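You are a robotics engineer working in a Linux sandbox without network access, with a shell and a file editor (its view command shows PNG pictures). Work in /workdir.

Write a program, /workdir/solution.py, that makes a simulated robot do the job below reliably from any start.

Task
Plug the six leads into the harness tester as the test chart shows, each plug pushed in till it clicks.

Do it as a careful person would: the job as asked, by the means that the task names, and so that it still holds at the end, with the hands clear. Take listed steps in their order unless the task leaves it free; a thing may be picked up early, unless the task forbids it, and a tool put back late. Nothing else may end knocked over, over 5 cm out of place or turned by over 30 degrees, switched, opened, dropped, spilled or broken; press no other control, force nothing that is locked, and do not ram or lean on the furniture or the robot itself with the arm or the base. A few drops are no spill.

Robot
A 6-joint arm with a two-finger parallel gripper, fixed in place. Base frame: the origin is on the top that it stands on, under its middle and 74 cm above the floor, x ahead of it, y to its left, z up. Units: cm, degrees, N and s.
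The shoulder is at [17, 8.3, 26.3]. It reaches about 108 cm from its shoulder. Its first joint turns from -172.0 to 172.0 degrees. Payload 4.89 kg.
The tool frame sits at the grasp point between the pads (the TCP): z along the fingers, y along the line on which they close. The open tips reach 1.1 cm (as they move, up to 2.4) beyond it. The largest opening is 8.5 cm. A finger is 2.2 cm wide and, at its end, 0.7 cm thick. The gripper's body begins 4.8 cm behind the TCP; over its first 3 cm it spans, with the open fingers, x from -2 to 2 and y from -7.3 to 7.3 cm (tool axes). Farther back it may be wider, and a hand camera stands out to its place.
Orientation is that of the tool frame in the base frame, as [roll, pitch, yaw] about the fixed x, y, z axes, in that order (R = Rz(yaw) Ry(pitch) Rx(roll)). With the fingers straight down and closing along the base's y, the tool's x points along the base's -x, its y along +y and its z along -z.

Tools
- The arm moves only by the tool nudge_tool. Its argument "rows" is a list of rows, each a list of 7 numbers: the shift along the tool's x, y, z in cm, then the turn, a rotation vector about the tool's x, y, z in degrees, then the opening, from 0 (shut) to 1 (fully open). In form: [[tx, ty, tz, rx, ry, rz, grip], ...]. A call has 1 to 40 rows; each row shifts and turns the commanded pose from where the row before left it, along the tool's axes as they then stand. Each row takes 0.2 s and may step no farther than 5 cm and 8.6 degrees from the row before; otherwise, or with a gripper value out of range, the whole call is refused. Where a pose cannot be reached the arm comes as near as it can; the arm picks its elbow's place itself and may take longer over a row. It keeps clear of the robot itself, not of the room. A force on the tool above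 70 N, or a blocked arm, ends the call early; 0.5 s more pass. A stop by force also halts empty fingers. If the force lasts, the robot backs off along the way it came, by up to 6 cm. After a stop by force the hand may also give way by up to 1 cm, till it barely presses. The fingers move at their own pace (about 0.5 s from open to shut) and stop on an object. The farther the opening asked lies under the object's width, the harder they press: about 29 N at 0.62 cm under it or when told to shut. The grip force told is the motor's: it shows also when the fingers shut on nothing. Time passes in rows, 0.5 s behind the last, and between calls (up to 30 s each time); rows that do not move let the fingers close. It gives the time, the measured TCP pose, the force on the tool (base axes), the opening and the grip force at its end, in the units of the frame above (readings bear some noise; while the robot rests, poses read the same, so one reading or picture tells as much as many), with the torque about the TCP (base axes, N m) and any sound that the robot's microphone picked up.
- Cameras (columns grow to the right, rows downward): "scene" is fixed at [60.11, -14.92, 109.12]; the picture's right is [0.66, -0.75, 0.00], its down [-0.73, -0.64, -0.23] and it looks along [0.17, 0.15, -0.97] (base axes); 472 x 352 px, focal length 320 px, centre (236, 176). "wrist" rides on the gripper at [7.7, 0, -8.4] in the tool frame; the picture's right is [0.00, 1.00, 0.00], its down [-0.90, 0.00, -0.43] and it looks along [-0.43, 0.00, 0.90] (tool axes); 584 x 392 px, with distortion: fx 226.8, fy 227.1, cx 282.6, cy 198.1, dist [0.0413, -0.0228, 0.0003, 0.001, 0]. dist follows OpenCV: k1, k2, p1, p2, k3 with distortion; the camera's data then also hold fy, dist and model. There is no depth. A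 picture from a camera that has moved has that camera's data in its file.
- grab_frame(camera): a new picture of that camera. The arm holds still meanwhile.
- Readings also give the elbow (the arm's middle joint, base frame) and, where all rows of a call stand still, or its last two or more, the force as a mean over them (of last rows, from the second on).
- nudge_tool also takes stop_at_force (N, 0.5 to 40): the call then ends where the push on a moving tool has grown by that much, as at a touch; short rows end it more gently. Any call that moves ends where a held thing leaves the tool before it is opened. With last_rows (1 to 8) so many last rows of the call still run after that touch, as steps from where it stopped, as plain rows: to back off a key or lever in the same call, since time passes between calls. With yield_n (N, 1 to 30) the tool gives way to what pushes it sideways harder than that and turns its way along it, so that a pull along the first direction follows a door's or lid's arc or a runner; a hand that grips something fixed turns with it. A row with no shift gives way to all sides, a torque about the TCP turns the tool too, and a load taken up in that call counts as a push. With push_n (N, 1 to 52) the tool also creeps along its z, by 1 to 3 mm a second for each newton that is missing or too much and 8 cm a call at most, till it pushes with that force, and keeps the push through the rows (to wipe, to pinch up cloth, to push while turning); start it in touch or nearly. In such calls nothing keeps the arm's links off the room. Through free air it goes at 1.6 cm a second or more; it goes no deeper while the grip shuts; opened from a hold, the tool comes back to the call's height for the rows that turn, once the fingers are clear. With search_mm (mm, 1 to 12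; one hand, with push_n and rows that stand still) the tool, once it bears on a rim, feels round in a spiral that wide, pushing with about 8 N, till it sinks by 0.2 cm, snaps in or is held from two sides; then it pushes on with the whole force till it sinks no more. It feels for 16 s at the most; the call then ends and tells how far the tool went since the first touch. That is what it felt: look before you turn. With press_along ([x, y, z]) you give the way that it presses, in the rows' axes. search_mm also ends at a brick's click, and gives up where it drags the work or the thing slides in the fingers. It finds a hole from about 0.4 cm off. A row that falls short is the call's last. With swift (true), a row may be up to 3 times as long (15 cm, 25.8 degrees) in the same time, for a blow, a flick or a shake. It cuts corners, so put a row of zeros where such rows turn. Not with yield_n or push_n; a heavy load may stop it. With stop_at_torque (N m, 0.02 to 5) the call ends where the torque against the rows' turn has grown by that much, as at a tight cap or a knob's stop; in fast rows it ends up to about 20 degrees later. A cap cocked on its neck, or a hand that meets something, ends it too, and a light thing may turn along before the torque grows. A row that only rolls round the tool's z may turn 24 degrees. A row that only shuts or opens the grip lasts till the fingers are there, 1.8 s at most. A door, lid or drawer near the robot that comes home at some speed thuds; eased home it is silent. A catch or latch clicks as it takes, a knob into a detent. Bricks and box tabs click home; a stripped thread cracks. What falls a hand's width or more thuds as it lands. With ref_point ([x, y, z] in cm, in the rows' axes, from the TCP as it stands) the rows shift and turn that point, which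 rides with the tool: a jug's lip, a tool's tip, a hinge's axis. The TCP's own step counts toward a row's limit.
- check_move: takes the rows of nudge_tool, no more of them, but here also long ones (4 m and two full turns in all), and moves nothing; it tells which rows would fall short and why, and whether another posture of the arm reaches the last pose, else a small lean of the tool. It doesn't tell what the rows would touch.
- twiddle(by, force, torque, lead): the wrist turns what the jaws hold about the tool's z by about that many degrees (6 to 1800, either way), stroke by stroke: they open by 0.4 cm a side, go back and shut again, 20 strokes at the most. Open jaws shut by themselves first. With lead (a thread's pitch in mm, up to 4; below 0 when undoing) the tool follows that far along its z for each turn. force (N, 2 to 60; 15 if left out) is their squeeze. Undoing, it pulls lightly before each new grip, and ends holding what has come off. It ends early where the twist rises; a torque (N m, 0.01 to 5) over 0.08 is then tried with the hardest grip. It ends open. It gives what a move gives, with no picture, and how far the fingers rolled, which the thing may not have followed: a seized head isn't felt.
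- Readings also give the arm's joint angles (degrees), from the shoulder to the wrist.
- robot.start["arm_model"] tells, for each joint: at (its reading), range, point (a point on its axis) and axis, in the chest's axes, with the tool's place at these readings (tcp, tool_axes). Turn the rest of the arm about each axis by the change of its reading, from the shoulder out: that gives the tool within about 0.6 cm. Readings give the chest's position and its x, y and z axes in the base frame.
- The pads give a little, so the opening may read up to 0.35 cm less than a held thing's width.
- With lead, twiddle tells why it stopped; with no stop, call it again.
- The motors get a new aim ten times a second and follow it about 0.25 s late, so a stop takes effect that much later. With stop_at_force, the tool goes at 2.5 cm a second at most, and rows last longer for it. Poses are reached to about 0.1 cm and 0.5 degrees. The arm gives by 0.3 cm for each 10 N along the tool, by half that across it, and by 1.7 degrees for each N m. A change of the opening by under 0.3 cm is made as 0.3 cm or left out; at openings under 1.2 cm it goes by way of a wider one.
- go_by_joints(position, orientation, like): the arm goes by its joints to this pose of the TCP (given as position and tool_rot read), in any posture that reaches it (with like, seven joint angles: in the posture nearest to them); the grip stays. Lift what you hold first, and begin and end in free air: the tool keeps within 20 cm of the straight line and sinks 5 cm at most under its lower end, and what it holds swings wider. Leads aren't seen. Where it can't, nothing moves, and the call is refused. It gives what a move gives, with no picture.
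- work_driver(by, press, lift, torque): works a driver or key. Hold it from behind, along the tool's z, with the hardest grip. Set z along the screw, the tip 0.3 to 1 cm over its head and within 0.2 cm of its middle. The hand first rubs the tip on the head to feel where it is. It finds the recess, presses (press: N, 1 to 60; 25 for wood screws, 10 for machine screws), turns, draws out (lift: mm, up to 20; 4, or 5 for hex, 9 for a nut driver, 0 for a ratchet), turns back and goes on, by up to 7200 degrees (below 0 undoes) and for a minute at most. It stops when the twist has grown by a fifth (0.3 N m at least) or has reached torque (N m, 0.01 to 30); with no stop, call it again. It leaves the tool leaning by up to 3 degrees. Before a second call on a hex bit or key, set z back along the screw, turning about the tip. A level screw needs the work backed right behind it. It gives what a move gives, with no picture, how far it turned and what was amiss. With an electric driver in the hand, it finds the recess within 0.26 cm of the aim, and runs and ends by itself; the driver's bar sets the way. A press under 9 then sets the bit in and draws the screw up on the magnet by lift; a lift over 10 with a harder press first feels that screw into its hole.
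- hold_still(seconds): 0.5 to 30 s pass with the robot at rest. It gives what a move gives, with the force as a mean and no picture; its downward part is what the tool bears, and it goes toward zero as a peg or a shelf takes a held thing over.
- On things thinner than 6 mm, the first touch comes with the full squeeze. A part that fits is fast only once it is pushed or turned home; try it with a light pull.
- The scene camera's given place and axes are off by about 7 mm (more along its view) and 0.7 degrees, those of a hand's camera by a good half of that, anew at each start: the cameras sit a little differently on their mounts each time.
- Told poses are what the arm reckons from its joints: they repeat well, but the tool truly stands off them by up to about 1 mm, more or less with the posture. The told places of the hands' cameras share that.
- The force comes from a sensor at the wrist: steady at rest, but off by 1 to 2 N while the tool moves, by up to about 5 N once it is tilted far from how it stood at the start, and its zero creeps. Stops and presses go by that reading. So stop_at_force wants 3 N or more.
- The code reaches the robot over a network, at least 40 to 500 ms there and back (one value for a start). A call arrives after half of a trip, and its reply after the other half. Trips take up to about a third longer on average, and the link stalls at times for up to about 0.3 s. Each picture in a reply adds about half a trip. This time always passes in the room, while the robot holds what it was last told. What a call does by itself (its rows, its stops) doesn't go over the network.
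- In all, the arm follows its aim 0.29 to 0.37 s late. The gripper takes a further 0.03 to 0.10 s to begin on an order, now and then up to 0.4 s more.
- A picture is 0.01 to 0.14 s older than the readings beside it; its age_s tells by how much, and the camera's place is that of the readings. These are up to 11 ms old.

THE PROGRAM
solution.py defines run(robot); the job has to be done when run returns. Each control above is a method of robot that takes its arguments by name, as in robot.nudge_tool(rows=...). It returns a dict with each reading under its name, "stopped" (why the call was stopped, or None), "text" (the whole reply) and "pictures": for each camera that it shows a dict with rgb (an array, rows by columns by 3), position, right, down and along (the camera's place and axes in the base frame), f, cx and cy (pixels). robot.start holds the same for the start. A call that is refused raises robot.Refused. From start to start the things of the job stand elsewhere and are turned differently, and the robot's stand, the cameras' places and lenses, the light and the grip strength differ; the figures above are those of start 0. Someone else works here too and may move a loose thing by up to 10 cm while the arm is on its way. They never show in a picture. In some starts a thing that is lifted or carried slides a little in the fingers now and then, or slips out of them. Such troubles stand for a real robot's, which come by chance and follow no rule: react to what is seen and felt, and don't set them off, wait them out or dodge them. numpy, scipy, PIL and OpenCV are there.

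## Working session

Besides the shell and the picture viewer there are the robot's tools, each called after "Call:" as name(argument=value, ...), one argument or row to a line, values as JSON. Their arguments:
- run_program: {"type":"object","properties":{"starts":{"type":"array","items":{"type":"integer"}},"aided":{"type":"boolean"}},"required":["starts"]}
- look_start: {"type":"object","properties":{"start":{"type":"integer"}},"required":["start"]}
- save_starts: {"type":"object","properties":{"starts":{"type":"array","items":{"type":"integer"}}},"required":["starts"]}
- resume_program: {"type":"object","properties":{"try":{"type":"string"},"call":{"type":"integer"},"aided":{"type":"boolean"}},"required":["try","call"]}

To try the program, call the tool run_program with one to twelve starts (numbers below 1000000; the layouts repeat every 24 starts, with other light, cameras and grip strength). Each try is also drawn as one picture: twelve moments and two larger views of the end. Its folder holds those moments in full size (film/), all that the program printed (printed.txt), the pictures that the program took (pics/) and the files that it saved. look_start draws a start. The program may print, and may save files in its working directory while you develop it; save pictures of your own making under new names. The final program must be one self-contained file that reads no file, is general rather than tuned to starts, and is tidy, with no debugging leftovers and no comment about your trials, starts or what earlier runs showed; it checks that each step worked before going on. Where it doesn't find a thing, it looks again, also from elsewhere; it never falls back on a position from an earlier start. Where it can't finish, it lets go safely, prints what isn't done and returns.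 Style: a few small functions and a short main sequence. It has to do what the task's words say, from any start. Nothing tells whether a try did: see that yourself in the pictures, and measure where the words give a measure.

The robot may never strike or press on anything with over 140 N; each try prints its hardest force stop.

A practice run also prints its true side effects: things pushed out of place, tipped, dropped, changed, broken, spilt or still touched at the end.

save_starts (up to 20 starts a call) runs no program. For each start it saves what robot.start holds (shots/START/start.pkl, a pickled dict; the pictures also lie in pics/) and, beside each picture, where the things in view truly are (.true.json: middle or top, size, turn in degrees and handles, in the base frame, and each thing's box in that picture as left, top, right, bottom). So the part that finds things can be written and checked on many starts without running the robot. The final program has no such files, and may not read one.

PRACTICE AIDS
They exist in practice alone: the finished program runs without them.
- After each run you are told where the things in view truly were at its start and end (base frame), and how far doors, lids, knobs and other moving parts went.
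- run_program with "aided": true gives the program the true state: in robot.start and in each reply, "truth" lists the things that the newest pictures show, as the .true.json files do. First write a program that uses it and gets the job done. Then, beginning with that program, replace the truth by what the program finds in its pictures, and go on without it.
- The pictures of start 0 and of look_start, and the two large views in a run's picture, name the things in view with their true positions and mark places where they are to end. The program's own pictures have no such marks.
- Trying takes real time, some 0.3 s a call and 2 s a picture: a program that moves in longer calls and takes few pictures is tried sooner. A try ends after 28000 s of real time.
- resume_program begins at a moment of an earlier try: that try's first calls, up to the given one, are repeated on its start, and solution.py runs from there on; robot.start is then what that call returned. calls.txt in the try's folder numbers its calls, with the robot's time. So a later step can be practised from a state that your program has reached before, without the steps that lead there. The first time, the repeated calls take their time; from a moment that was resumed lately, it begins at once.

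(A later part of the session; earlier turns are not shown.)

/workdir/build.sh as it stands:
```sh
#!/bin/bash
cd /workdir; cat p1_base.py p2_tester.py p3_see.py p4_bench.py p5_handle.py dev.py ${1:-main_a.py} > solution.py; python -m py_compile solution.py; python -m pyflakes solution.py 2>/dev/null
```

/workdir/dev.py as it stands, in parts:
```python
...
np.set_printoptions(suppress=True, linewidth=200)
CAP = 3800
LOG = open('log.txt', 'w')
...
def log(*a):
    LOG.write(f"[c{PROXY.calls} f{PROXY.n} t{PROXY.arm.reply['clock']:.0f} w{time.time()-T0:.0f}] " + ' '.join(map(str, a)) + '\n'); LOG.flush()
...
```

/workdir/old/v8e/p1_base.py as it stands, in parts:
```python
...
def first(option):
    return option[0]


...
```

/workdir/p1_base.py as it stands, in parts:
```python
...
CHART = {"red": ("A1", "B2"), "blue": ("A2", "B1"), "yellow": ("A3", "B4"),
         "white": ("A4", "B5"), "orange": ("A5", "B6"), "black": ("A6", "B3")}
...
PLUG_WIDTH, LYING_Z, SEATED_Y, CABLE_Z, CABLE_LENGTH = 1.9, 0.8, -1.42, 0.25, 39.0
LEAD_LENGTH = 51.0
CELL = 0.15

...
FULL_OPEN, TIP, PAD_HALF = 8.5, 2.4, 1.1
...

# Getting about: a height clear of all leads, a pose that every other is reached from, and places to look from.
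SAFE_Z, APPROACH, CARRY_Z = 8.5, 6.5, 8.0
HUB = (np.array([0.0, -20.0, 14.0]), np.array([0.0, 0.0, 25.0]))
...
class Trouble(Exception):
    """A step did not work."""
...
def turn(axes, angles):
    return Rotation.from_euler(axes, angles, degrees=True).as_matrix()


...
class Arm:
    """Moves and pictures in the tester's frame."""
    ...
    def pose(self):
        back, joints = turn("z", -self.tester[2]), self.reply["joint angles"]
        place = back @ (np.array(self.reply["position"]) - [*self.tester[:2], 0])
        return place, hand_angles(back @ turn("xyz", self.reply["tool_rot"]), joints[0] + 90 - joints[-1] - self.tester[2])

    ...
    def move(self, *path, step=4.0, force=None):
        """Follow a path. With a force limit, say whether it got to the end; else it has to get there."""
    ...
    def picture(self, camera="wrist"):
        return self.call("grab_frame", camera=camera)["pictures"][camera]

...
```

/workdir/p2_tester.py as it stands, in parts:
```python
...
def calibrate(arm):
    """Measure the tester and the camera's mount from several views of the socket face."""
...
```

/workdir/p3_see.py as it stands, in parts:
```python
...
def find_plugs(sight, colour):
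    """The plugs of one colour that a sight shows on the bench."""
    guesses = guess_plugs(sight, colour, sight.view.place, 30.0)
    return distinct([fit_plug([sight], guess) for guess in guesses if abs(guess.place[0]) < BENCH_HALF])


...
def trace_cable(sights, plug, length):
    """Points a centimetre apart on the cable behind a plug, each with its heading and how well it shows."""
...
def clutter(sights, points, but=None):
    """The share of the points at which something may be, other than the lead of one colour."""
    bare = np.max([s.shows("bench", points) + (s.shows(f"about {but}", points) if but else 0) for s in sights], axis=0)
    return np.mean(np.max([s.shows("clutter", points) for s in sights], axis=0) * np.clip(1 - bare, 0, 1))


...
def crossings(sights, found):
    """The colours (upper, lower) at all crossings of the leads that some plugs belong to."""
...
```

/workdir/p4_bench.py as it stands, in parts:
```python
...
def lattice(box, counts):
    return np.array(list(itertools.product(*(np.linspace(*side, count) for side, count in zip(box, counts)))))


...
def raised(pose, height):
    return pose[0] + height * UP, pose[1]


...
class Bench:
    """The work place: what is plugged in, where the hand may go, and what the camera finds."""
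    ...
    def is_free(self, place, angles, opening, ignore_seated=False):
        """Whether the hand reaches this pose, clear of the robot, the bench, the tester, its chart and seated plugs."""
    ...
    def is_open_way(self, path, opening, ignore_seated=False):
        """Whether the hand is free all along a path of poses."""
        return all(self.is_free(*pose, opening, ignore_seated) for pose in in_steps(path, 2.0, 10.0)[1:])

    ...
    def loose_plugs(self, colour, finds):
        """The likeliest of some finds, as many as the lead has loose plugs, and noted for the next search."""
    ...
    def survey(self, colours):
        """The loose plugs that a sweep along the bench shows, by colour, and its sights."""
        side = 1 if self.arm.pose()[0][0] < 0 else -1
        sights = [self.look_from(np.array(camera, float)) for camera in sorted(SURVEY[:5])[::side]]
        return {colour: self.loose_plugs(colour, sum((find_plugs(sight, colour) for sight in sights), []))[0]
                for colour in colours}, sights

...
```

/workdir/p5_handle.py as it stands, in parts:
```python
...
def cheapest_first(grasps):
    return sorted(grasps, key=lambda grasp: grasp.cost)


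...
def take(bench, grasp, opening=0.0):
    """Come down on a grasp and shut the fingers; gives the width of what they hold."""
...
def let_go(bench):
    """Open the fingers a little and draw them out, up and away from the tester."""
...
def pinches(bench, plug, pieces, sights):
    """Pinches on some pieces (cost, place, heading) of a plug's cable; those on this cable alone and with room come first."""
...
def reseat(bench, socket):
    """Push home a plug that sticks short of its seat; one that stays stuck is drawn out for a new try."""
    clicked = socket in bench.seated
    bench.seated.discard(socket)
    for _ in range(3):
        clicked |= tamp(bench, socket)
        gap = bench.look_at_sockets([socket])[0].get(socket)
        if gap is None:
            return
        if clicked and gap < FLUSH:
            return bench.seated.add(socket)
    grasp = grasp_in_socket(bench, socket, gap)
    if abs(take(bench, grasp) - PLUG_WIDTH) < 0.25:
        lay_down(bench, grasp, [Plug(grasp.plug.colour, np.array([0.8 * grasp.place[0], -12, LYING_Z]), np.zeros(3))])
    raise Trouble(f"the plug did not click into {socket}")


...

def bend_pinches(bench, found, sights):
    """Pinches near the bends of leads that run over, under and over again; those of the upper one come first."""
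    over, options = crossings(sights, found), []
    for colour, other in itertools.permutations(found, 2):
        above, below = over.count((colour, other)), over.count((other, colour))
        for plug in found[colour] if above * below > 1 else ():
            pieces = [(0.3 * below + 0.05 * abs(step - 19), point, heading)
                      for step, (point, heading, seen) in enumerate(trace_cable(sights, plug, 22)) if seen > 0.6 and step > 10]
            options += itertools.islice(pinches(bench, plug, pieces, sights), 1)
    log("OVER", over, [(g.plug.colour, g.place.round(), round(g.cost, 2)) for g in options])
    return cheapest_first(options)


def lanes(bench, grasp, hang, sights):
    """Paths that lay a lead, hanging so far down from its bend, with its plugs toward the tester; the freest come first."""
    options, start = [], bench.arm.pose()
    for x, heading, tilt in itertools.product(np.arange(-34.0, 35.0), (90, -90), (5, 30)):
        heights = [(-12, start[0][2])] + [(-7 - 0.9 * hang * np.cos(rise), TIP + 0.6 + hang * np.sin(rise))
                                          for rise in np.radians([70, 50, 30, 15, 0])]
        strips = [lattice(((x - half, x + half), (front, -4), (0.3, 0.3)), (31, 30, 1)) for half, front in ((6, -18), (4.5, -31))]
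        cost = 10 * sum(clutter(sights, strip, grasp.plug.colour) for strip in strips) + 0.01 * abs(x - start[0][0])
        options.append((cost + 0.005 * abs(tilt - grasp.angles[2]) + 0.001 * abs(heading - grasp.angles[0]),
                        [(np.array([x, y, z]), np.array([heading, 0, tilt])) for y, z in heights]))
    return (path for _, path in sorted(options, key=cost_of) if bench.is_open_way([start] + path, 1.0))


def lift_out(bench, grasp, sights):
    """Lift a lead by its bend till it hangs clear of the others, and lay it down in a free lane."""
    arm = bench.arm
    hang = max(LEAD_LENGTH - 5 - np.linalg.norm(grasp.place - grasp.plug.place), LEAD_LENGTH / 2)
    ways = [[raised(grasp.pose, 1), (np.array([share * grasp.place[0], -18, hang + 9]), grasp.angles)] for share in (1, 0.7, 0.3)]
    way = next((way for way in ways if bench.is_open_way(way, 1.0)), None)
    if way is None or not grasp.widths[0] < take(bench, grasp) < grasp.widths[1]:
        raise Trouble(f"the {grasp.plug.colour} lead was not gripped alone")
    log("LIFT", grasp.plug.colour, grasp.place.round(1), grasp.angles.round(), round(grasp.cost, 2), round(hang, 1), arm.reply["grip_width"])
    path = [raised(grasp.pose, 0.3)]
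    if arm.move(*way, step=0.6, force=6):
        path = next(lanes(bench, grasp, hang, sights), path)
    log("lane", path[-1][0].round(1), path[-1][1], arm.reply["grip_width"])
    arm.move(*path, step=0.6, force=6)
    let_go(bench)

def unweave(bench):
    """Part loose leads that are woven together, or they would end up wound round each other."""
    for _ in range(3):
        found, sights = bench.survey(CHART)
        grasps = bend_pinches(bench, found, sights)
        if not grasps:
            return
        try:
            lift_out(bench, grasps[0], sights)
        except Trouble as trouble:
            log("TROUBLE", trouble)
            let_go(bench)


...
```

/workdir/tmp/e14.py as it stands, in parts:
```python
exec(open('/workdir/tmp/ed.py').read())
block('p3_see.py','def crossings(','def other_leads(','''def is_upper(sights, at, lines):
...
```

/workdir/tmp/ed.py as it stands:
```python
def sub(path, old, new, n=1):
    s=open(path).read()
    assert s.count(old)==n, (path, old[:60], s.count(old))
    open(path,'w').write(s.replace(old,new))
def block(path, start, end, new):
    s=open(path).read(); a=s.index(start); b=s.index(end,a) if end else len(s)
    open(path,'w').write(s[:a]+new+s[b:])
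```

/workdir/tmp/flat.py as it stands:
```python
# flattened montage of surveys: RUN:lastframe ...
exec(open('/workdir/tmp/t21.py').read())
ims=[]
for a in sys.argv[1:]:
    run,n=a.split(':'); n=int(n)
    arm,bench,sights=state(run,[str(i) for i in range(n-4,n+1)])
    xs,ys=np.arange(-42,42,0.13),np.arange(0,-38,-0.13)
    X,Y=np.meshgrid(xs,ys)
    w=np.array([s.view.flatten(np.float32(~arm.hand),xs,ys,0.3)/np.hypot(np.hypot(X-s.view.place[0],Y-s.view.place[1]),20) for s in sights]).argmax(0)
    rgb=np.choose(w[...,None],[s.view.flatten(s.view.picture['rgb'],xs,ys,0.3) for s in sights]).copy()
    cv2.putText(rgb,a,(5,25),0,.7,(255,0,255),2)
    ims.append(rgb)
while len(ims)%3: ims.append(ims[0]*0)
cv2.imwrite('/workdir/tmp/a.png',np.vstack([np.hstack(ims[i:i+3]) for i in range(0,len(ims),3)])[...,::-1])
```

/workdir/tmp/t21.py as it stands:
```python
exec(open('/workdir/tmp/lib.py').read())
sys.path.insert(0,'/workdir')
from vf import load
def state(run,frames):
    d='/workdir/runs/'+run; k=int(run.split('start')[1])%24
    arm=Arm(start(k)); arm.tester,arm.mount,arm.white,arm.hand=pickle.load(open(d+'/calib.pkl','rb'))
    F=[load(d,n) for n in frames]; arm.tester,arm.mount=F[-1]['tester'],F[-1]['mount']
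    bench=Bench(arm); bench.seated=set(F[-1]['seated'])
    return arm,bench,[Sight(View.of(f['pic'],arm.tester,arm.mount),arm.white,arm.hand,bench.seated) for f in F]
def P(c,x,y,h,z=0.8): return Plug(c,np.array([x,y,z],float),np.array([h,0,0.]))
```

View /workdir/tmp/a.png

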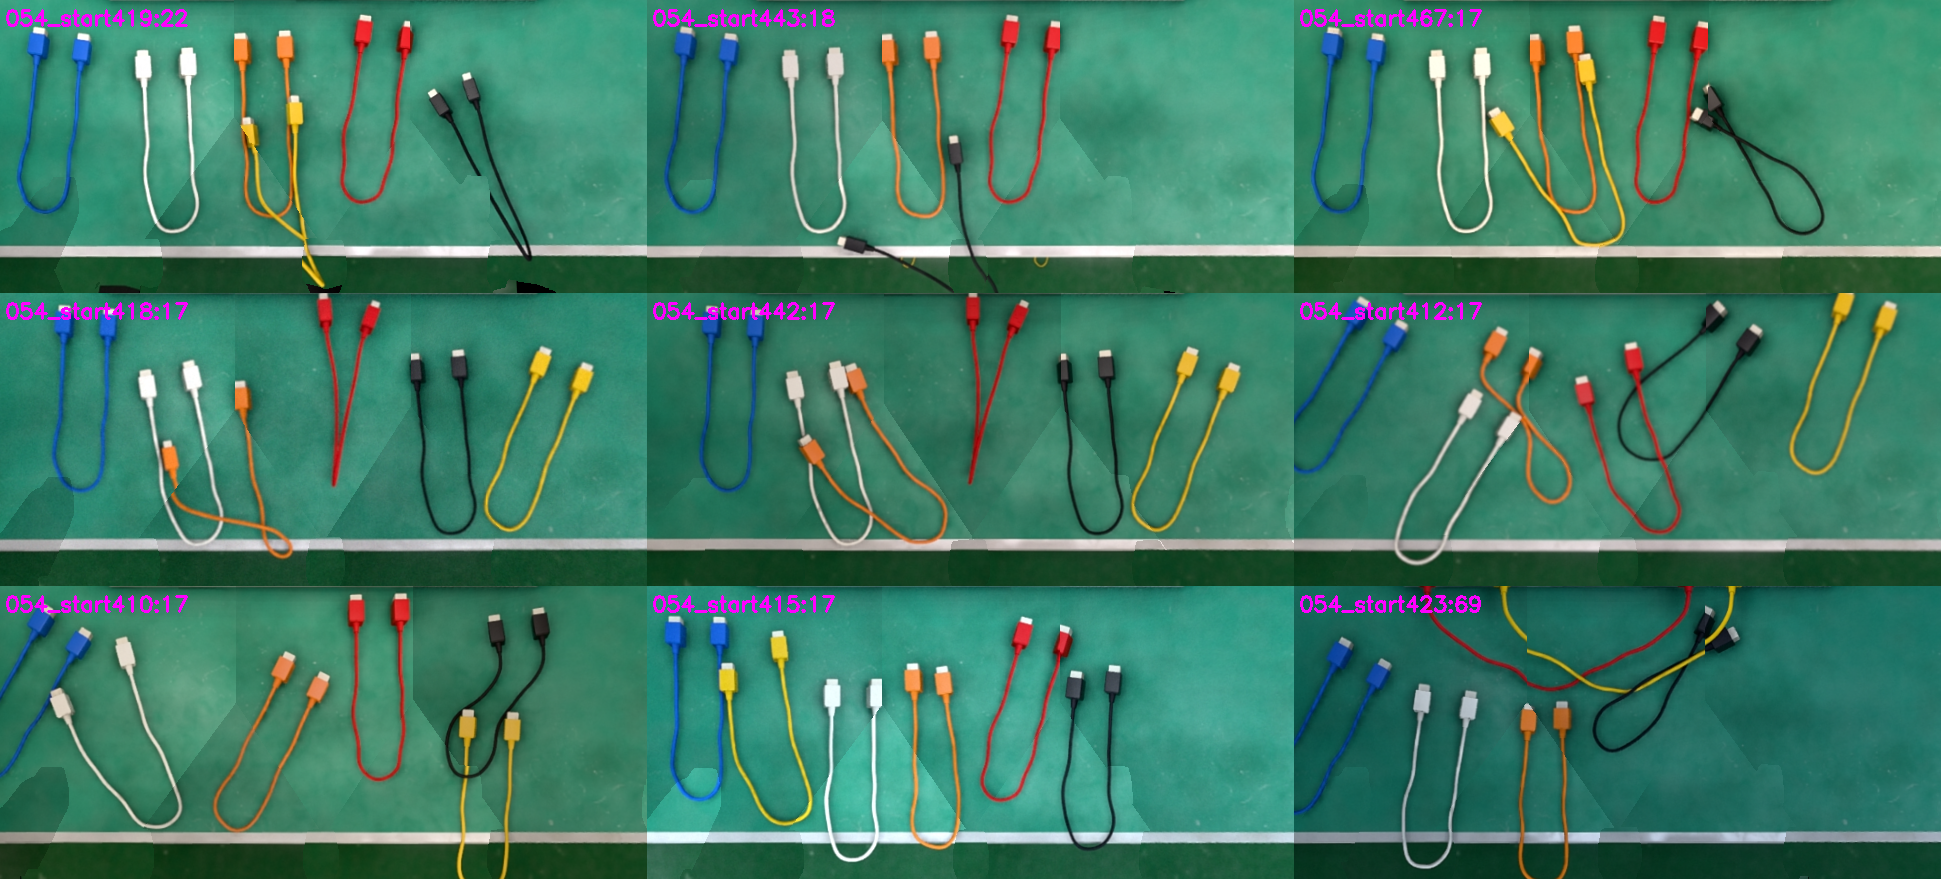

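```bash
cd /workdir && python - <<'EOF'
exec(open('/workdir/tmp/ed.py').read())
s=open('p5_handle.py').read()
a=s.index('def bend_pinches'); b=s.index('def unweave')
s=s[:a]+'''def bend_pinches(bench, found, sights):
    """Pinches at the bends of leads that run both over and under another; those of the upper one come first."""
    over, options = crossings(sights, found), []
    for colour, other in itertools.permutations(found, 2):
        below = over.count((other, colour))
        for plug in found[colour] if below and (colour, other) in over else ():
            pieces = [(0.3 * below + 0.08 * abs(step - 19), point, heading)
                      for step, (point, heading, seen) in enumerate(trace_cable(sights, plug, 23)) if seen > 0.6 and step > 15]
            options += itertools.islice(pinches(bench, plug, pieces, sights), 1)
    log("OVER", over, [(g.plug.colour, g.place.round(), round(g.cost, 2)) for g in options])
    return cheapest_first(options)


def lanes(bench, grasp, sights):
    """Paths that lay a lead, hanging from its bend, on the bench with its plugs toward the tester; the freest come first."""
    options, start = [], bench.arm.pose()
    arc = [(-14, HANG_Z), (-5.5, HANG_Z)]
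    arc += [(-5.5 - 22.5 * np.cos(rise), TIP + 0.6 + 26 * np.sin(rise)) for rise in np.radians([80, 60, 45, 30, 15, 0])]
    for x, heading, tilt in itertools.product(np.arange(-34.0, 37.0), (90, -90), (5, 30, 45)):
        strips = [lattice(((x - half, x + half), (front, -3), (0.3, 0.3)), (31, 30, 1)) for half, front in ((6, -15), (4.5, -29))]
        cost = 10 * sum(clutter(sights, strip, grasp.plug.colour) for strip in strips) + 0.01 * abs(x - start[0][0])
        options.append((cost + 0.005 * abs(tilt - grasp.angles[2]) + 0.001 * abs(heading - grasp.angles[0]),
                        [(np.array([x, y, z]), np.array([heading, 0, tilt])) for y, z in arc]))
    return (path for _, path in sorted(options, key=cost_of) if bench.is_open_way([start] + path, 1.0))


def lift_out(bench, grasp, sights):
    """Lift a lead by its bend till it hangs clear of the others, and lay it down in a free lane."""
    ways = [[raised(grasp.pose, 1), (np.array([share * grasp.place[0], -15, HANG_Z]), grasp.angles)] for share in (1, 0.7, 0.3)]
    way = next((way for way in ways if bench.is_open_way(way, 1.0)), None)
    if way is None or not grasp.widths[0] < take(bench, grasp) < grasp.widths[1]:
        raise Trouble(f"the {grasp.plug.colour} lead was not gripped alone")
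    log("LIFT", grasp.plug.colour, grasp.place.round(1), grasp.angles.round(), round(grasp.cost, 2), bench.arm.reply["grip_width"])
    path = [raised(grasp.pose, 0.3)]
    if bench.arm.move(*way, step=0.6, force=6):
        bench.arm.picture("scene")
        path = next(lanes(bench, grasp, sights), path)
    log("lane", path[-1][0].round(1), path[-1][1], bench.arm.reply["grip_width"])
    bench.arm.move(*path, step=0.6, force=6)
    let_go(bench)


'''+s[b:]
open('p5_handle.py','w').write(s)
sub('p1_base.py','''LEAD_LENGTH = 51.0
''','')
sub('p1_base.py','''# Getting about: a height clear of all leads, a pose that every other is reached from, and places to look from.
SAFE_Z, APPROACH, CARRY_Z = 8.5, 6.5, 8.0''','''# Getting about: heights clear of all leads, a pose that every other is reached from, and places to look from.
SAFE_Z, APPROACH, CARRY_Z, HANG_Z = 8.5, 6.5, 8.0, 37.0''')
EOF
cat > main_x.py <<'EOF'

def run(robot):
    arm = Arm(robot); calibrate(arm); bench = Bench(arm)
    unweave(bench)
EOF
./build.sh main_x.py
```

```text
(no output)
```

Call:
run_program(
  starts=[443,419,423,399,392,384,418,412],
  aided=true,
)

```text
start 443: the program ran to its end; ended at 215 s after 78 calls; force stops 0; side effects: none; picture: runs/055_start443/film.png
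truly, at the start (base frame, cm): red lead middle [82.1, 2.3, 0.3]; red plug middle [81.0, 14.6, 0.8], turned -8.0 degrees; red plug middle [86.5, 13.8, 0.8], turned -8.0 degrees; blue lead middle [40.4, 0.8, 0.3]; blue plug middle [39.3, 13.2, 0.8], turned -8.0 degrees; blue plug middle [44.8, 12.4, 0.8], turned -8.0 degrees; yellow lead middle [99.4, -7.0, 0.5]; yellow plug middle [103.2, 4.4, 0.8], turned -38.0 degrees; yellow plug middle [109.0, 1.6, 0.8], turned -33.0 degrees; white lead middle [56.0, -1.6, 0.3]; white plug middle [52.6, 10.3, 0.8], turned 3.0 degrees; white plug middle [58.2, 10.6, 0.8], turned 3.0 degrees; orange lead middle [69.2, 0.4, 0.3]; orange plug middle [65.6, 12.3, 0.8], turned 4.0 degrees; orange plug middle [71.2, 12.6, 0.8], turned 4.0 degrees; black lead middle [98.4, -7.6, 0.5]
truly, at the end (base frame, cm): red lead middle [82.1, 2.3, 0.3]; red plug middle [81.0, 14.6, 0.8], turned -8.0 degrees; red plug middle [86.5, 13.8, 0.8], turned -8.0 degrees; blue lead middle [40.4, 0.8, 0.3]; yellow lead middle [64.9, -6.2, 1.1]; yellow plug middle [60.7, 3.7, 1.0], turned -140.0 degrees; yellow plug middle [62.8, 5.8, 0.8], turned -177.0 degrees; white lead middle [55.7, -1.6, 0.3]; white plug middle [58.2, 10.7, 0.8], turned -1.0 degrees; orange lead middle [72.4, 0.6, 0.6]; orange plug middle [74.0, 12.8, 0.8], turned -172.0 degrees; orange plug middle [68.9, 12.4, 0.8], turned -180.0 degrees; black lead middle [95.6, -3.6, 2.2]; black plug middle [90.2, 7.2, 1.0], turned -66.0 degrees; black plug middle [96.4, 8.7, 1.0], turned 47.0 degrees

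start 419: the program ran to its end; ended at 118 s after 53 calls; force stops 0; side effects: none; picture: runs/055_start419/film.png
truly, at the start (base frame, cm): red lead middle [82.1, 2.3, 0.3]; red plug middle [81.0, 14.6, 0.8], turned -8.0 degrees; red plug middle [86.5, 13.9, 0.8], turned -8.0 degrees; blue lead middle [40.4, 0.8, 0.3]; blue plug middle [39.3, 13.2, 0.8], turned -8.0 degrees; blue plug middle [44.8, 12.4, 0.8], turned -8.0 degrees; yellow lead middle [99.4, -7.0, 0.5]; yellow plug middle [103.2, 4.4, 0.8], turned -38.0 degrees; yellow plug middle [109.0, 1.6, 0.8], turned -33.0 degrees; white lead middle [56.0, -1.6, 0.3]; white plug middle [52.6, 10.3, 0.8], turned 3.0 degrees; white plug middle [58.2, 10.6, 0.8], turned 3.0 degrees; orange lead middle [69.2, 0.4, 0.3]; orange plug middle [65.6, 12.3, 0.8], turned 4.0 degrees; orange plug middle [71.2, 12.6, 0.8], turned 4.0 degrees; black lead middle [98.4, -7.6, 0.5]
truly, at the end (base frame, cm): red lead middle [82.0, 2.3, 0.3]; red plug middle [81.0, 14.6, 0.8], turned -8.0 degrees; red plug middle [86.5, 13.9, 0.8], turned -10.0 degrees; yellow lead middle [73.0, -0.1, 0.8]; yellow plug middle [67.2, 8.9, 1.2], turned 13.0 degrees; yellow plug middle [73.0, 13.8, 0.8], turned 9.0 degrees; white lead middle [56.0, -1.6, 0.3]; white plug middle [58.2, 10.6, 0.8], turned 3.0 degrees; orange lead middle [69.1, 0.4, 0.3]; orange plug middle [65.6, 12.4, 0.8], turned 2.0 degrees; orange plug middle [71.2, 12.6, 0.8], turned 4.0 degrees; black lead middle [97.3, -1.1, 0.4]; black plug middle [87.6, 4.0, 0.8], turned -102.0 degrees; black plug middle [89.6, 8.4, 0.9], turned -150.0 degrees

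start 423: the program ran to its end; ended at 219 s after 76 calls; force stops 0; side effects: none; picture: runs/055_start423/film.png
truly, at the start (base frame, cm): red lead middle [85.0, 1.0, 0.3]; red plug middle [80.5, 12.6, 0.8], turned 8.0 degrees; red plug middle [86.0, 13.4, 0.8], turned 8.0 degrees; blue lead middle [36.8, -1.7, 0.3]; blue plug middle [40.1, 10.2, 0.8], turned -29.0 degrees; blue plug middle [45.0, 7.5, 0.8], turned -29.0 degrees; yellow lead middle [105.4, 1.5, 0.4]; yellow plug middle [104.9, 13.9, 0.9], turned -8.0 degrees; yellow plug middle [110.3, 12.9, 0.8], turned -11.0 degrees; white lead middle [52.7, 0.7, 0.3]; white plug middle [52.8, 13.1, 0.8], turned -13.0 degrees; white plug middle [58.2, 11.8, 0.8], turned -13.0 degrees; orange lead middle [67.0, 1.7, 0.3]; orange plug middle [71.1, 13.4, 0.8], turned -6.0 degrees; black lead middle [100.9, 3.5, 0.5]; black plug middle [91.5, 11.6, 0.8], turned 35.0 degrees
truly, at the end (base frame, cm): red lead middle [85.0, 1.0, 0.3]; red plug middle [80.5, 12.6, 0.8], turned 8.0 degrees; red plug middle [86.0, 13.4, 0.8], turned 8.0 degrees; blue lead middle [36.8, -1.7, 0.3]; yellow lead middle [72.7, -9.4, 2.4]; yellow plug middle [69.0, 0.0, 1.0], turned 4.0 degrees; yellow plug middle [75.6, 0.6, 0.8], turned 4.0 degrees; white lead middle [52.7, 0.7, 0.3]; orange lead middle [67.1, 1.7, 0.3]; black lead middle [98.4, 3.2, 2.2]; black plug middle [92.3, 13.5, 1.0], turned -58.0 degrees; black plug middle [97.2, 15.2, 1.0], turned 80.0 degrees

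start 399: the program ran to its end; ended at 133 s after 54 calls; force stops 0; side effects: none; picture: runs/055_start399/film.png
truly, at the start (base frame, cm): red lead middle [85.0, 1.0, 0.3]; red plug middle [80.5, 12.6, 0.8], turned 8.0 degrees; red plug middle [86.0, 13.4, 0.8], turned 8.0 degrees; blue lead middle [36.8, -1.7, 0.3]; blue plug middle [40.1, 10.2, 0.8], turned -29.0 degrees; blue plug middle [45.0, 7.5, 0.8], turned -29.0 degrees; yellow lead middle [105.4, 1.5, 0.4]; white lead middle [52.7, 0.7, 0.3]; white plug middle [52.8, 13.1, 0.8], turned -13.0 degrees; white plug middle [58.2, 11.8, 0.8], turned -13.0 degrees; orange lead middle [67.0, 1.7, 0.3]; orange plug middle [65.5, 14.0, 0.8], turned -6.0 degrees; orange plug middle [71.1, 13.4, 0.8], turned -6.0 degrees; black lead middle [100.9, 3.5, 0.5]; black plug middle [91.5, 11.6, 0.8], turned 35.0 degrees; black plug middle [95.9, 15.0, 0.8], turned 35.0 degrees
truly, at the end (base frame, cm): red lead middle [85.0, 1.0, 0.3]; red plug middle [80.5, 12.6, 0.8], turned 8.0 degrees; red plug middle [86.0, 13.4, 0.8], turned 8.0 degrees; blue lead middle [36.8, -1.7, 0.3]; blue plug middle [40.1, 10.2, 0.8], turned -29.0 degrees; blue plug middle [45.0, 7.5, 0.8], turned -29.0 degrees; yellow lead middle [72.0, 0.6, 0.7]; yellow plug middle [73.5, 12.3, 0.8], turned -173.0 degrees; yellow plug middle [67.6, 12.9, 0.8], turned -171.0 degrees; white lead middle [52.7, 0.7, 0.3]; white plug middle [52.8, 13.1, 0.8], turned -13.0 degrees; white plug middle [58.2, 11.8, 0.8], turned -13.0 degrees; orange lead middle [67.1, 1.9, 0.3]; orange plug middle [65.5, 14.0, 0.8], turned -6.0 degrees; black lead middle [98.8, 2.9, 2.2]; black plug middle [92.6, 13.1, 1.0], turned -58.0 degrees

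start 392: the program ran to its end; ended at 131 s after 54 calls; force stops 0; side effects: none; picture: runs/055_start392/film.png
truly, at the start (base frame, cm): red lead middle [51.8, -3.5, 0.4]; red plug middle [46.1, -14.5, 0.8], turned 139.0 degrees; red plug middle [41.9, -10.9, 0.8], turned 139.0 degrees; blue lead middle [73.7, -41.4, 0.3]; blue plug middle [70.6, -53.4, 0.8], turned 152.0 degrees; yellow lead middle [41.2, 20.7, 0.3]; yellow plug middle [36.9, 9.1, 0.8], turned 146.0 degrees; yellow plug middle [32.2, 12.2, 0.8], turned 146.0 degrees; white lead middle [74.4, -12.7, 0.4]; white plug middle [71.9, -24.8, 0.8], turned 155.0 degrees; white plug middle [66.8, -22.5, 0.9], turned 157.0 degrees; orange lead middle [62.7, -18.9, 0.3]; orange plug middle [50.4, -21.1, 0.8], turned 113.0 degrees; black lead middle [51.4, 1.1, 0.4]; black plug middle [39.5, -3.8, 0.8], turned 103.0 degrees; black plug middle [39.8, 0.7, 0.8], turned 109.0 degrees
truly, at the end (base frame, cm): red lead middle [59.0, -1.1, 1.9]; red plug middle [52.5, -12.6, 1.0], turned 136.0 degrees; red plug middle [50.4, -5.8, 1.0], turned -43.0 degrees; blue lead middle [73.7, -41.4, 0.3]; blue plug middle [70.6, -53.4, 0.8], turned 152.0 degrees; blue plug middle [65.6, -50.8, 0.8], turned 152.0 degrees; yellow lead middle [41.2, 20.7, 0.3]; yellow plug middle [36.9, 9.1, 0.8], turned 146.0 degrees; yellow plug middle [32.2, 12.2, 0.8], turned 146.0 degrees; white lead middle [74.4, -12.7, 0.4]; white plug middle [71.9, -24.8, 0.8], turned 155.0 degrees; white plug middle [66.8, -22.5, 0.9], turned 157.0 degrees; orange lead middle [62.7, -18.9, 0.3]; orange plug middle [52.6, -26.2, 0.8], turned 113.0 degrees; orange plug middle [50.4, -21.1, 0.8], turned 113.0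 degrees; black lead middle [50.9, 0.5, 0.5]

start 384: the program ran to its end; ended at 45 s after 31 calls; force stops 0; side effects: none; picture: runs/055_start384/film.png
truly, at the start (base frame, cm): red lead middle [87.7, 4.2, 0.3]; red plug middle [79.6, 13.5, 0.8], turned 27.0 degrees; red plug middle [84.5, 16.2, 0.8], turned 28.0 degrees; blue lead middle [45.6, -8.7, 0.3]; blue plug middle [44.7, 3.7, 0.8], turned -9.0 degrees; blue plug middle [50.3, 2.8, 0.8], turned -9.0 degrees; yellow lead middle [100.0, -0.8, 0.3]; yellow plug middle [102.4, 11.4, 0.8], turned -24.0 degrees; yellow plug middle [107.5, 9.1, 0.8], turned -24.0 degrees; white lead middle [62.9, -6.7, 0.3]; white plug middle [57.2, 4.3, 0.8], turned 14.0 degrees; white plug middle [62.7, 5.7, 0.8], turned 14.0 degrees; orange lead middle [68.0, 1.7, 0.3]; orange plug middle [67.0, 14.6, 0.8], turned -28.0 degrees; orange plug middle [72.0, 11.9, 0.8], turned -28.0 degrees; black lead middle [90.7, -3.2, 0.4]
truly, at the end (base frame, cm): red lead middle [87.7, 4.2, 0.3]; red plug middle [79.6, 13.5, 0.8], turned 27.0 degrees; red plug middle [84.5, 16.2, 0.8], turned 28.0 degrees; blue lead middle [45.6, -8.7, 0.3]; yellow lead middle [100.0, -0.8, 0.3]; yellow plug middle [102.4, 11.4, 0.8], turned -24.0 degrees; yellow plug middle [107.5, 9.1, 0.8], turned -24.0 degrees; white lead middle [62.9, -6.7, 0.3]; white plug middle [62.7, 5.7, 0.8], turned 14.0 degrees; orange lead middle [68.0, 1.7, 0.3]; orange plug middle [67.0, 14.6, 0.8], turned -28.0 degrees; orange plug middle [72.0, 11.9, 0.8], turned -28.0 degrees; black lead middle [90.7, -3.2, 0.4]; black plug middle [90.4, 10.1, 0.8], turned -9.0 degrees; black plug middle [98.3, 6.5, 0.8], turned -19.0 degrees

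start 418: the program ran to its end; ended at 123 s after 53 calls; force stops 0; side effects: none; picture: runs/055_start418/film.png
truly, at the start (base frame, cm): red lead middle [74.7, 4.6, 0.4]; red plug middle [77.8, 16.6, 0.8], turned -26.0 degrees; red plug middle [82.7, 14.1, 0.8], turned -28.0 degrees; blue lead middle [44.6, 2.7, 0.3]; blue plug middle [42.6, 15.0, 0.8], turned -4.0 degrees; blue plug middle [48.2, 14.6, 0.8], turned -4.0 degrees; yellow lead middle [102.3, -2.4, 0.3]; yellow plug middle [104.0, 9.9, 0.8], turned -21.0 degrees; yellow plug middle [109.2, 7.9, 0.8], turned -21.0 degrees; white lead middle [58.7, -4.3, 0.3]; white plug middle [53.3, 6.8, 0.8], turned 13.0 degrees; white plug middle [58.7, 8.1, 0.8], turned 13.0 degrees; orange lead middle [76.6, -4.3, 0.4]; orange plug middle [70.1, 6.5, 0.8], turned 21.0 degrees; orange plug middle [72.8, 6.6, 1.2], turned 36.0 degrees; black lead middle [92.1, -2.8, 0.3]
truly, at the end (base frame, cm): red lead middle [78.3, 3.2, 1.8]; red plug middle [76.7, 15.1, 1.0], turned -26.0 degrees; red plug middle [81.3, 15.0, 1.0], turned 74.0 degrees; blue lead middle [44.6, 2.7, 0.3]; yellow lead middle [102.3, -2.4, 0.3]; yellow plug middle [104.0, 9.9, 0.8], turned -21.0 degrees; yellow plug middle [109.2, 7.9, 0.8], turned -21.0 degrees; white lead middle [58.7, -4.3, 0.3]; white plug middle [53.3, 6.8, 0.8], turned 13.0 degrees; white plug middle [58.7, 8.1, 0.8], turned 13.0 degrees; orange lead middle [69.4, -0.1, 0.5]; orange plug middle [75.7, 10.0, 0.8], turned -7.0 degrees; black lead middle [92.1, -2.8, 0.3]; black plug middle [88.3, 9.0, 0.8], turned 5.0 degrees; black plug middle [93.9, 9.5, 0.8], turned 5.0 degrees

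start 412: the program ran to its end; ended at 124 s after 53 calls; force stops 0; side effects: none; picture: runs/055_start412/film.png
truly, at the start (base frame, cm): red lead middle [87.5, -4.0, 0.3]; blue lead middle [38.5, 4.5, 0.3]; blue plug middle [42.3, 16.3, 0.8], turned -31.0 degrees; blue plug middle [47.1, 13.4, 0.8], turned -31.0 degrees; yellow lead middle [103.6, 5.0, 0.3]; yellow plug middle [110.3, 15.4, 0.8], turned -19.0 degrees; white lead middle [52.9, -7.2, 0.3]; white plug middle [56.6, 4.6, 0.8], turned -30.0 degrees; white plug middle [61.4, 1.8, 0.8], turned -30.0 degrees; orange lead middle [64.5, 0.9, 0.3]; orange plug middle [59.7, 12.4, 0.8], turned -28.0 degrees; orange plug middle [64.7, 9.8, 0.8], turned -28.0 degrees; black lead middle [85.0, 3.7, 0.9]
truly, at the end (base frame, cm): red lead middle [81.7, -0.1, 0.6]; red plug middle [85.8, 11.2, 0.8], turned -167.0 degrees; red plug middle [77.3, 12.4, 0.8], turned 177.0 degrees; blue lead middle [38.5, 4.5, 0.3]; blue plug middle [42.3, 16.3, 0.8], turned -31.0 degrees; blue plug middle [47.1, 13.4, 0.8], turned -31.0 degrees; yellow lead middle [103.6, 5.0, 0.3]; white lead middle [52.9, -7.2, 0.3]; white plug middle [56.6, 4.6, 0.8], turned -30.0 degrees; white plug middle [61.4, 1.8, 0.8], turned -30.0 degrees; orange lead middle [64.5, 0.9, 0.3]; orange plug middle [59.7, 12.4, 0.8], turned -28.0 degrees; orange plug middle [64.7, 9.8, 0.8], turned -28.0 degrees; black lead middle [83.2, 6.1, 0.8]; black plug middle [88.9, 17.4, 0.9], turned -42.0 degrees; black plug middle [93.1, 12.9, 0.8], turned -37.0 degrees
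```

```bash
cd /workdir; A=""; for k in 443 419 423 399 392 418 412 384; do n=$(grep OVER runs/055_start$k/log.txt | tail -1 | awk '{print substr($2,2)}'); A="$A 055_start$k:$n"; echo $k $(grep -E 'LIFT|lane |OVER|TROU|heard' runs/055_start$k/log.txt | sed -E 's/^\[c[0-9]+ (f[0-9]+)[^]]*\]/\1/; s/\] \[.*array.*//' | tr -d "'" | tr -s ' ' | cut -c1-80 | tr '\n' '|'); done;  python tmp/flat.py $A 055_start443:18
```

```text
443 f13 OVER [(black, yellow), (yellow, black), (yellow, black)|f13 LIFT yellow [ 17.1 -32.5 2.5] [-14. 0. 45.] 1.22 0.31|f14 lane [-11. -28. 3.] [90 0 30] 0.31|f19 OVER [(orange, yellow), (yellow, orange), (yellow, orange)|f19 LIFT orange [ -5.4 -27.8 2.7] [-69. 0. 25.] 0.93 0.36|f20 lane [ -3. -28. 3.] [90 0 30] 0.36|f25 OVER [] []|
419 f12 OVER [(black, yellow), (yellow, black), (yellow, black)|f12 LIFT yellow [ 17.3 -31.5 2.5] [7. 0. 5.] 1.0 0.35|f13 lane [ -3. -28. 3.] [90 0 5] 0.35|f18 OVER [(yellow, orange)] []|
423 f12 OVER [(yellow, black), (black, yellow)|f12 LIFT yellow [ 27.8 -27. 2.7] [-80. 0. 25.] 0.64 0.32|f13 lane [ -3. -28. 3.] [90 0 30] 0.32|f18 OVER [(yellow, orange), (orange, yellow), (yellow, orange)|f18 LIFT yellow [ -2.8 -27.8 2.5] [-71. 0. 5.] 0.49 0.36|f19 lane [ -3. -28. 3.] [90 0 5] 0.36|f24 OVER [(yellow, orange)] []|
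399 f12 OVER [(black, yellow), (yellow, black)|f12 LIFT yellow [ 27.6 -26.9 2.7] [-84. 0. 25.] 0.59 0.32|f13 lane [ -3. -28. 3.] [90 0 30] 0.32|f18 OVER [(yellow, orange)] []|
392 f12 OVER [(black, red), (red, black), (white, orange)|f12 LIFT red [ 9.6 -27.8 2.7] [-87. 0. 25.] 0.74 0.27|f13 lane [ 6. -28. 3.] [-90 0 30] 0.24|f18 OVER [(red, black), (red, black), (white, orange)] []|
418 f12 OVER [(red, orange), (orange, red), (orange, red), (orange, red)|f12 LIFT orange [ 4.8 -31.9 2.5] [114. 0. 5.] 0.65 0.33|f13 lane [ -8. -28. 3.] [90 0 5] 0.33|f18 OVER [] []|
412 f12 OVER [(black, red), (black, red), (red, black), (red, black), (red, black)|f12 LIFT red [ 16.9 -30.8 2.5] [-54. 0. 5.] 0.94 0.4|f13 lane [ 5. -28. 3.] [90 0 5] 0.4|f18 OVER [(red, black)] []|
384 f12 OVER [(black, red)] []|Traceback (most recent call last):
  File "/workdir/tmp/flat.py", line 6, in <module>
    arm,bench,sights=state(run,[str(i) for i in range(n-4,n+1)])
                     ~~~~~^^^^^^^^^^^^^^^^^^^^^^^^^^^^^^^^^^^^^^
  File "<string>", line 9, in state
  File "<string>", line 440, in __init__
KeyError: 'fy'
```

View /workdir/tmp/a.png

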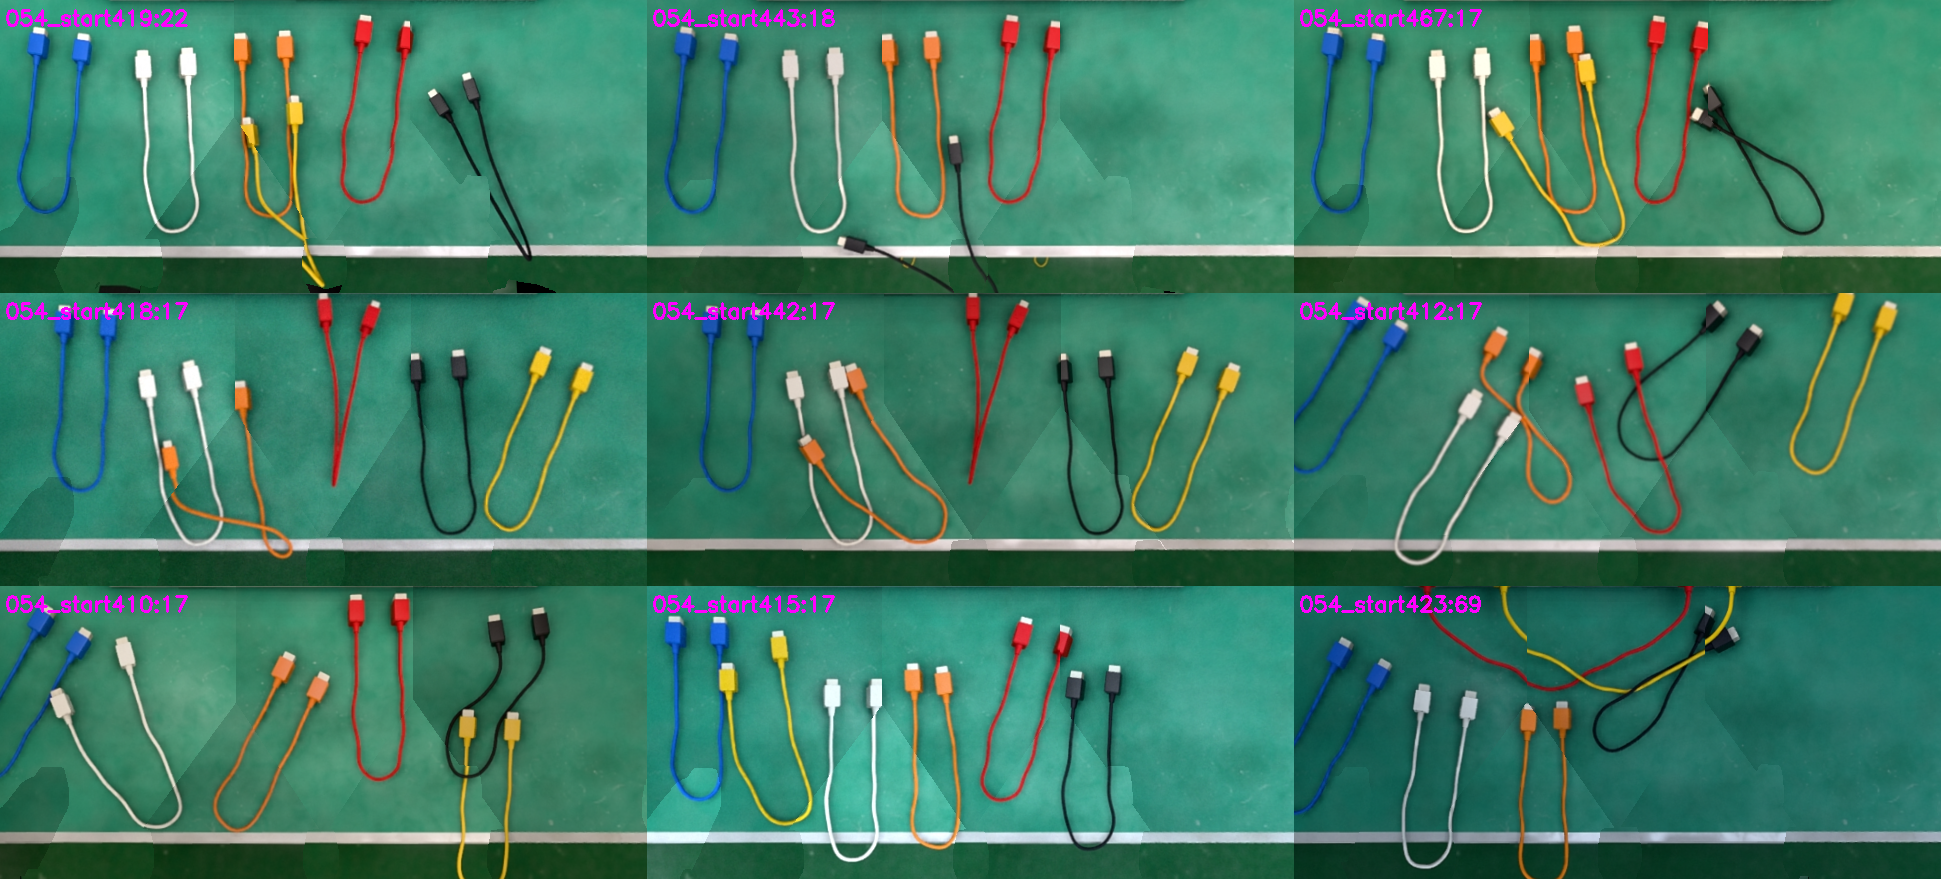

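```bash
cd /workdir && python tmp/flat.py 055_start443:25 055_start419:18 055_start423:24 055_start399:18 055_start392:18 055_start418:18 055_start412:18 055_start423:18 055_start443:19
```

```text
(no output)
```

View /workdir/tmp/a.png

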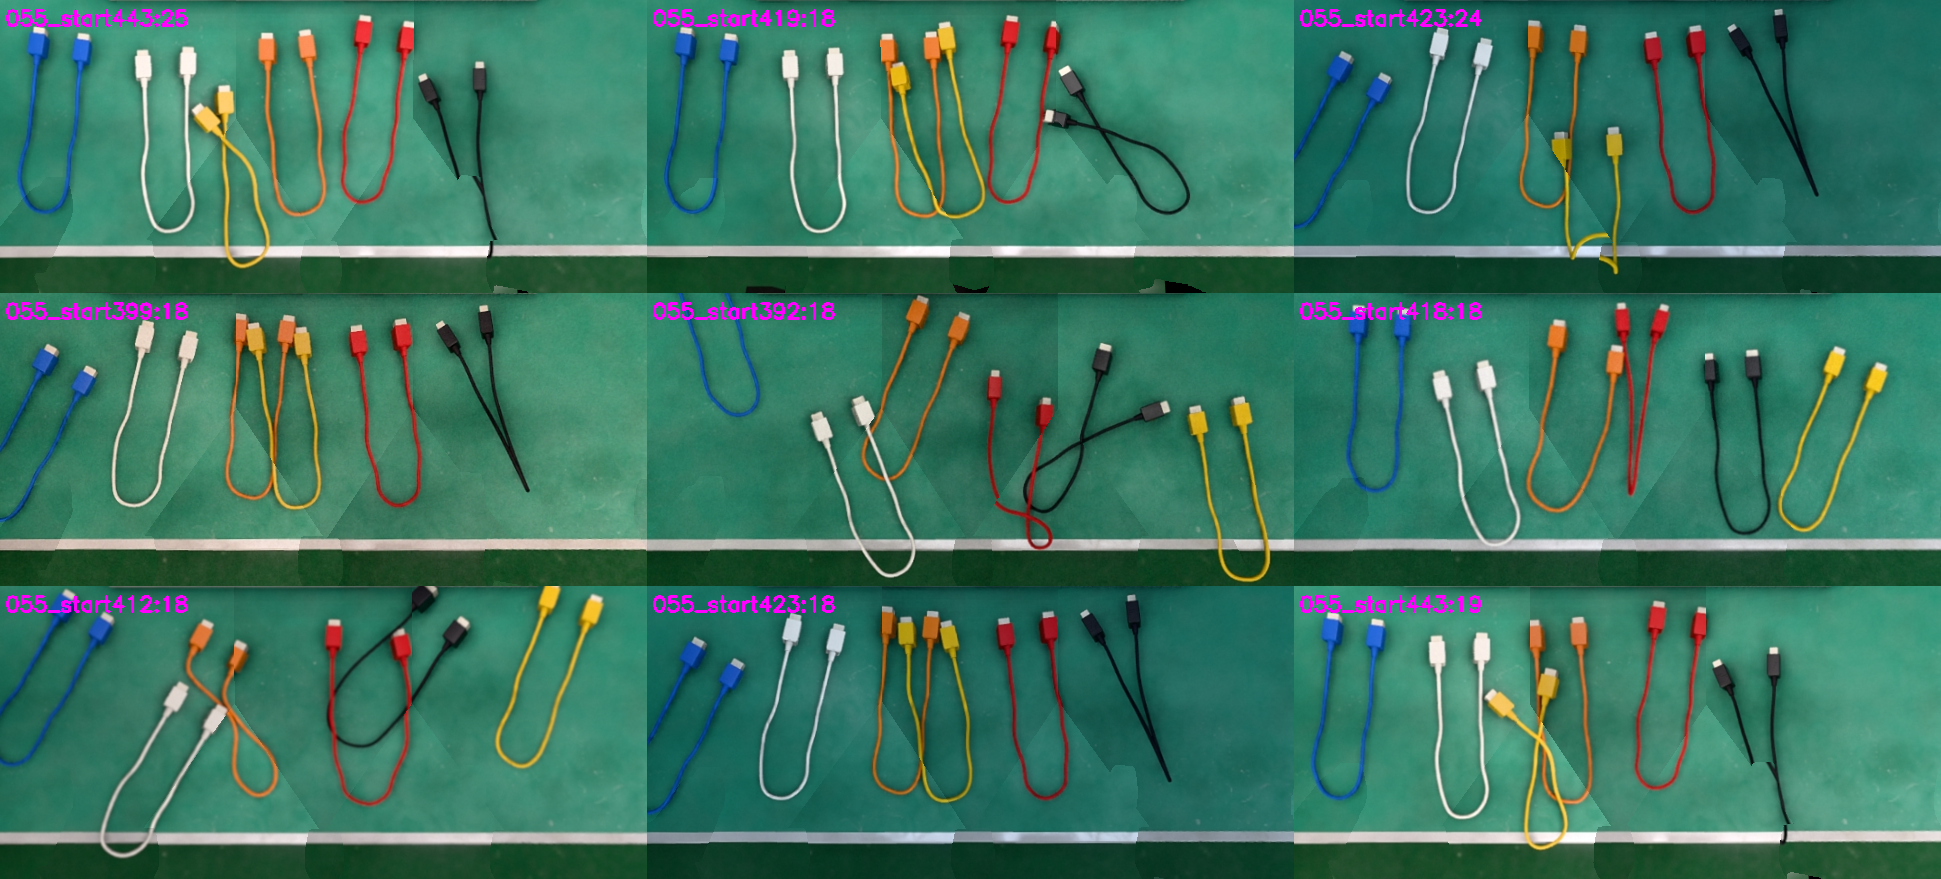

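```bash
cd /workdir && python - <<'EOF'
exec(open('/workdir/tmp/ed.py').read())
s=open('p5_handle.py').read()
a=s.index('def lanes'); b=s.index('def lift_out')
s=s[:a]+'''def lanes(bench, grasp, sights):
    """Paths that lay a lead, hanging from its bend, on the bench with its plugs toward the tester; the freest come first."""
    arc = [(0, -22.5 * np.cos(rise), TIP + 0.6 + 26 * np.sin(rise)) for rise in np.radians([80, 60, 45, 30, 15, 0])]
    arc = np.array([(0, -8, 33), (0, 0, 32)] + arc)
    strips = [lattice((across, along, (0.3, 0.3)), (31, 30, 1)) for across, along in (((-6, 6), (-7, 3)), ((-4, 4), (-23, 0)))]
    options, start = [], bench.arm.pose()
    for x, swing in itertools.product(np.arange(-34.0, 37.0), (0, -20, 20, -35, 35)):
        plugs, axes = np.array([x, 22.5 * np.cos(np.radians(swing)) - 28, 0]), turn("z", swing).T
        cost = np.dot([14, 5], [clutter(sights, plugs + strip @ axes, grasp.plug.colour) for strip in strips])
        for side, tilt in itertools.product((90, -90), (5, 25, -15)):
            path = [(place, np.array([swing + side, 0, tilt])) for place in plugs + arc @ axes]
            options.append((cost + 0.004 * abs(swing) + 0.01 * abs(tilt - grasp.angles[2]) + 0.005 * abs(x - start[0][0]), path))
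    return (path for _, path in sorted(options, key=cost_of) if bench.is_free(*path[1], 1.0) and bench.is_open_way([start] + path, 1.0))


'''+s[b:]
open('p5_handle.py','w').write(s)
sub('p5_handle.py','''        bench.arm.picture("scene")
''','')
sub('p5_handle.py','''    for _ in range(3):
        found, sights = bench.survey(CHART)
        grasps = bend_pinches(bench, found, sights)
        if not grasps:
            return
        try:
            lift_out(bench, grasps[0], sights)
''','''    colours = list(CHART)
    for _ in range(3):
        found, sights = bench.survey(colours)
        grasps = bend_pinches(bench, found, sights)
        if not grasps:
            return
        try:
            lift_out(bench, grasps[0], sights)
            colours.remove(grasps[0].plug.colour)
''')
sub('dev.py','CAP = 3800','CAP = 2800')
EOF
cat > tmp/t27.py <<'EOF'
exec(open('/workdir/tmp/t21.py').read())
for run,n in (('055_start443',13),('055_start419',12),('055_start423',12),('055_start392',12),('055_start418',12),('055_start412',12),('054_start410',12),('054_start415',12),('053_start0',12)):
    arm,bench,sights=state(run,[str(i) for i in range(n-4,n+1)])
    found={c:bench.loose_plugs(c,sum((find_plugs(s,c) for s in sights),[]))[0] for c in CHART}
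    gs=bend_pinches(bench,found,sights)
    if not gs: print(run,'none'); continue
    g=gs[0]
    top=next(t for t in [(np.array([sh*g.place[0],-15,HANG_Z]),g.angles) for sh in (1,.7,.3)] if bench.is_open_way([raised(g.pose,1),t],1.0))
    arm.pose=lambda: top
    t0=time.time(); p=next(lanes(bench,g,sights))
    print(run,g.plug.colour,g.place.round(),g.angles.round(),'->',p[1][0].round(),p[-1][0].round(),p[0][1],round(time.time()-t0,1))
EOF
python tmp/t27.py
```

```text
055_start443 yellow [ 17. -32.   3.] [-14.   0.  45.] -> [18. -7. 32.] [ 26. -28.   3.] [-70   0  25] 2.0
055_start419 yellow [ 17. -32.   3.] [7. 0. 5.] -> [20. -6. 32.] [ 20. -28.   3.] [ 90   0 -15] 2.1
055_start423 yellow [ 28. -27.   3.] [-80.   0.  25.] -> [ -5. -10.  32.] [-18. -28.   3.] [55  0 25] 2.0
055_start392 red [ 10. -28.   3.] [-87.   0.  25.] -> [ 8. -6. 32.] [  8. -28.   3.] [-90   0  25] 2.5
055_start418 orange [  5. -32.   3.] [114.   0.   5.] -> [-9. -6. 32.] [ -9. -28.   3.] [90  0  5] 1.7
055_start412 red [ 17. -31.   3.] [-54.   0.   5.] -> [ 5. -6. 32.] [  5. -28.   3.] [90  0  5] 1.9
054_start410 white [ -5. -32.   3.] [13.  0.  5.] -> [-22.  -6.  32.] [-22. -28.   3.] [90  0  5] 2.0
054_start415 yellow [ 17. -28.   3.] [15.  0.  5.] -> [-25.  -6.  32.] [-25. -28.   3.] [90  0  5] 2.5
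053_start0 red [ 15. -23.   3.] [-84.   0.  25.] -> [ 5. -7. 32.] [ 13. -28.   3.] [-70   0  25] 1.9
```

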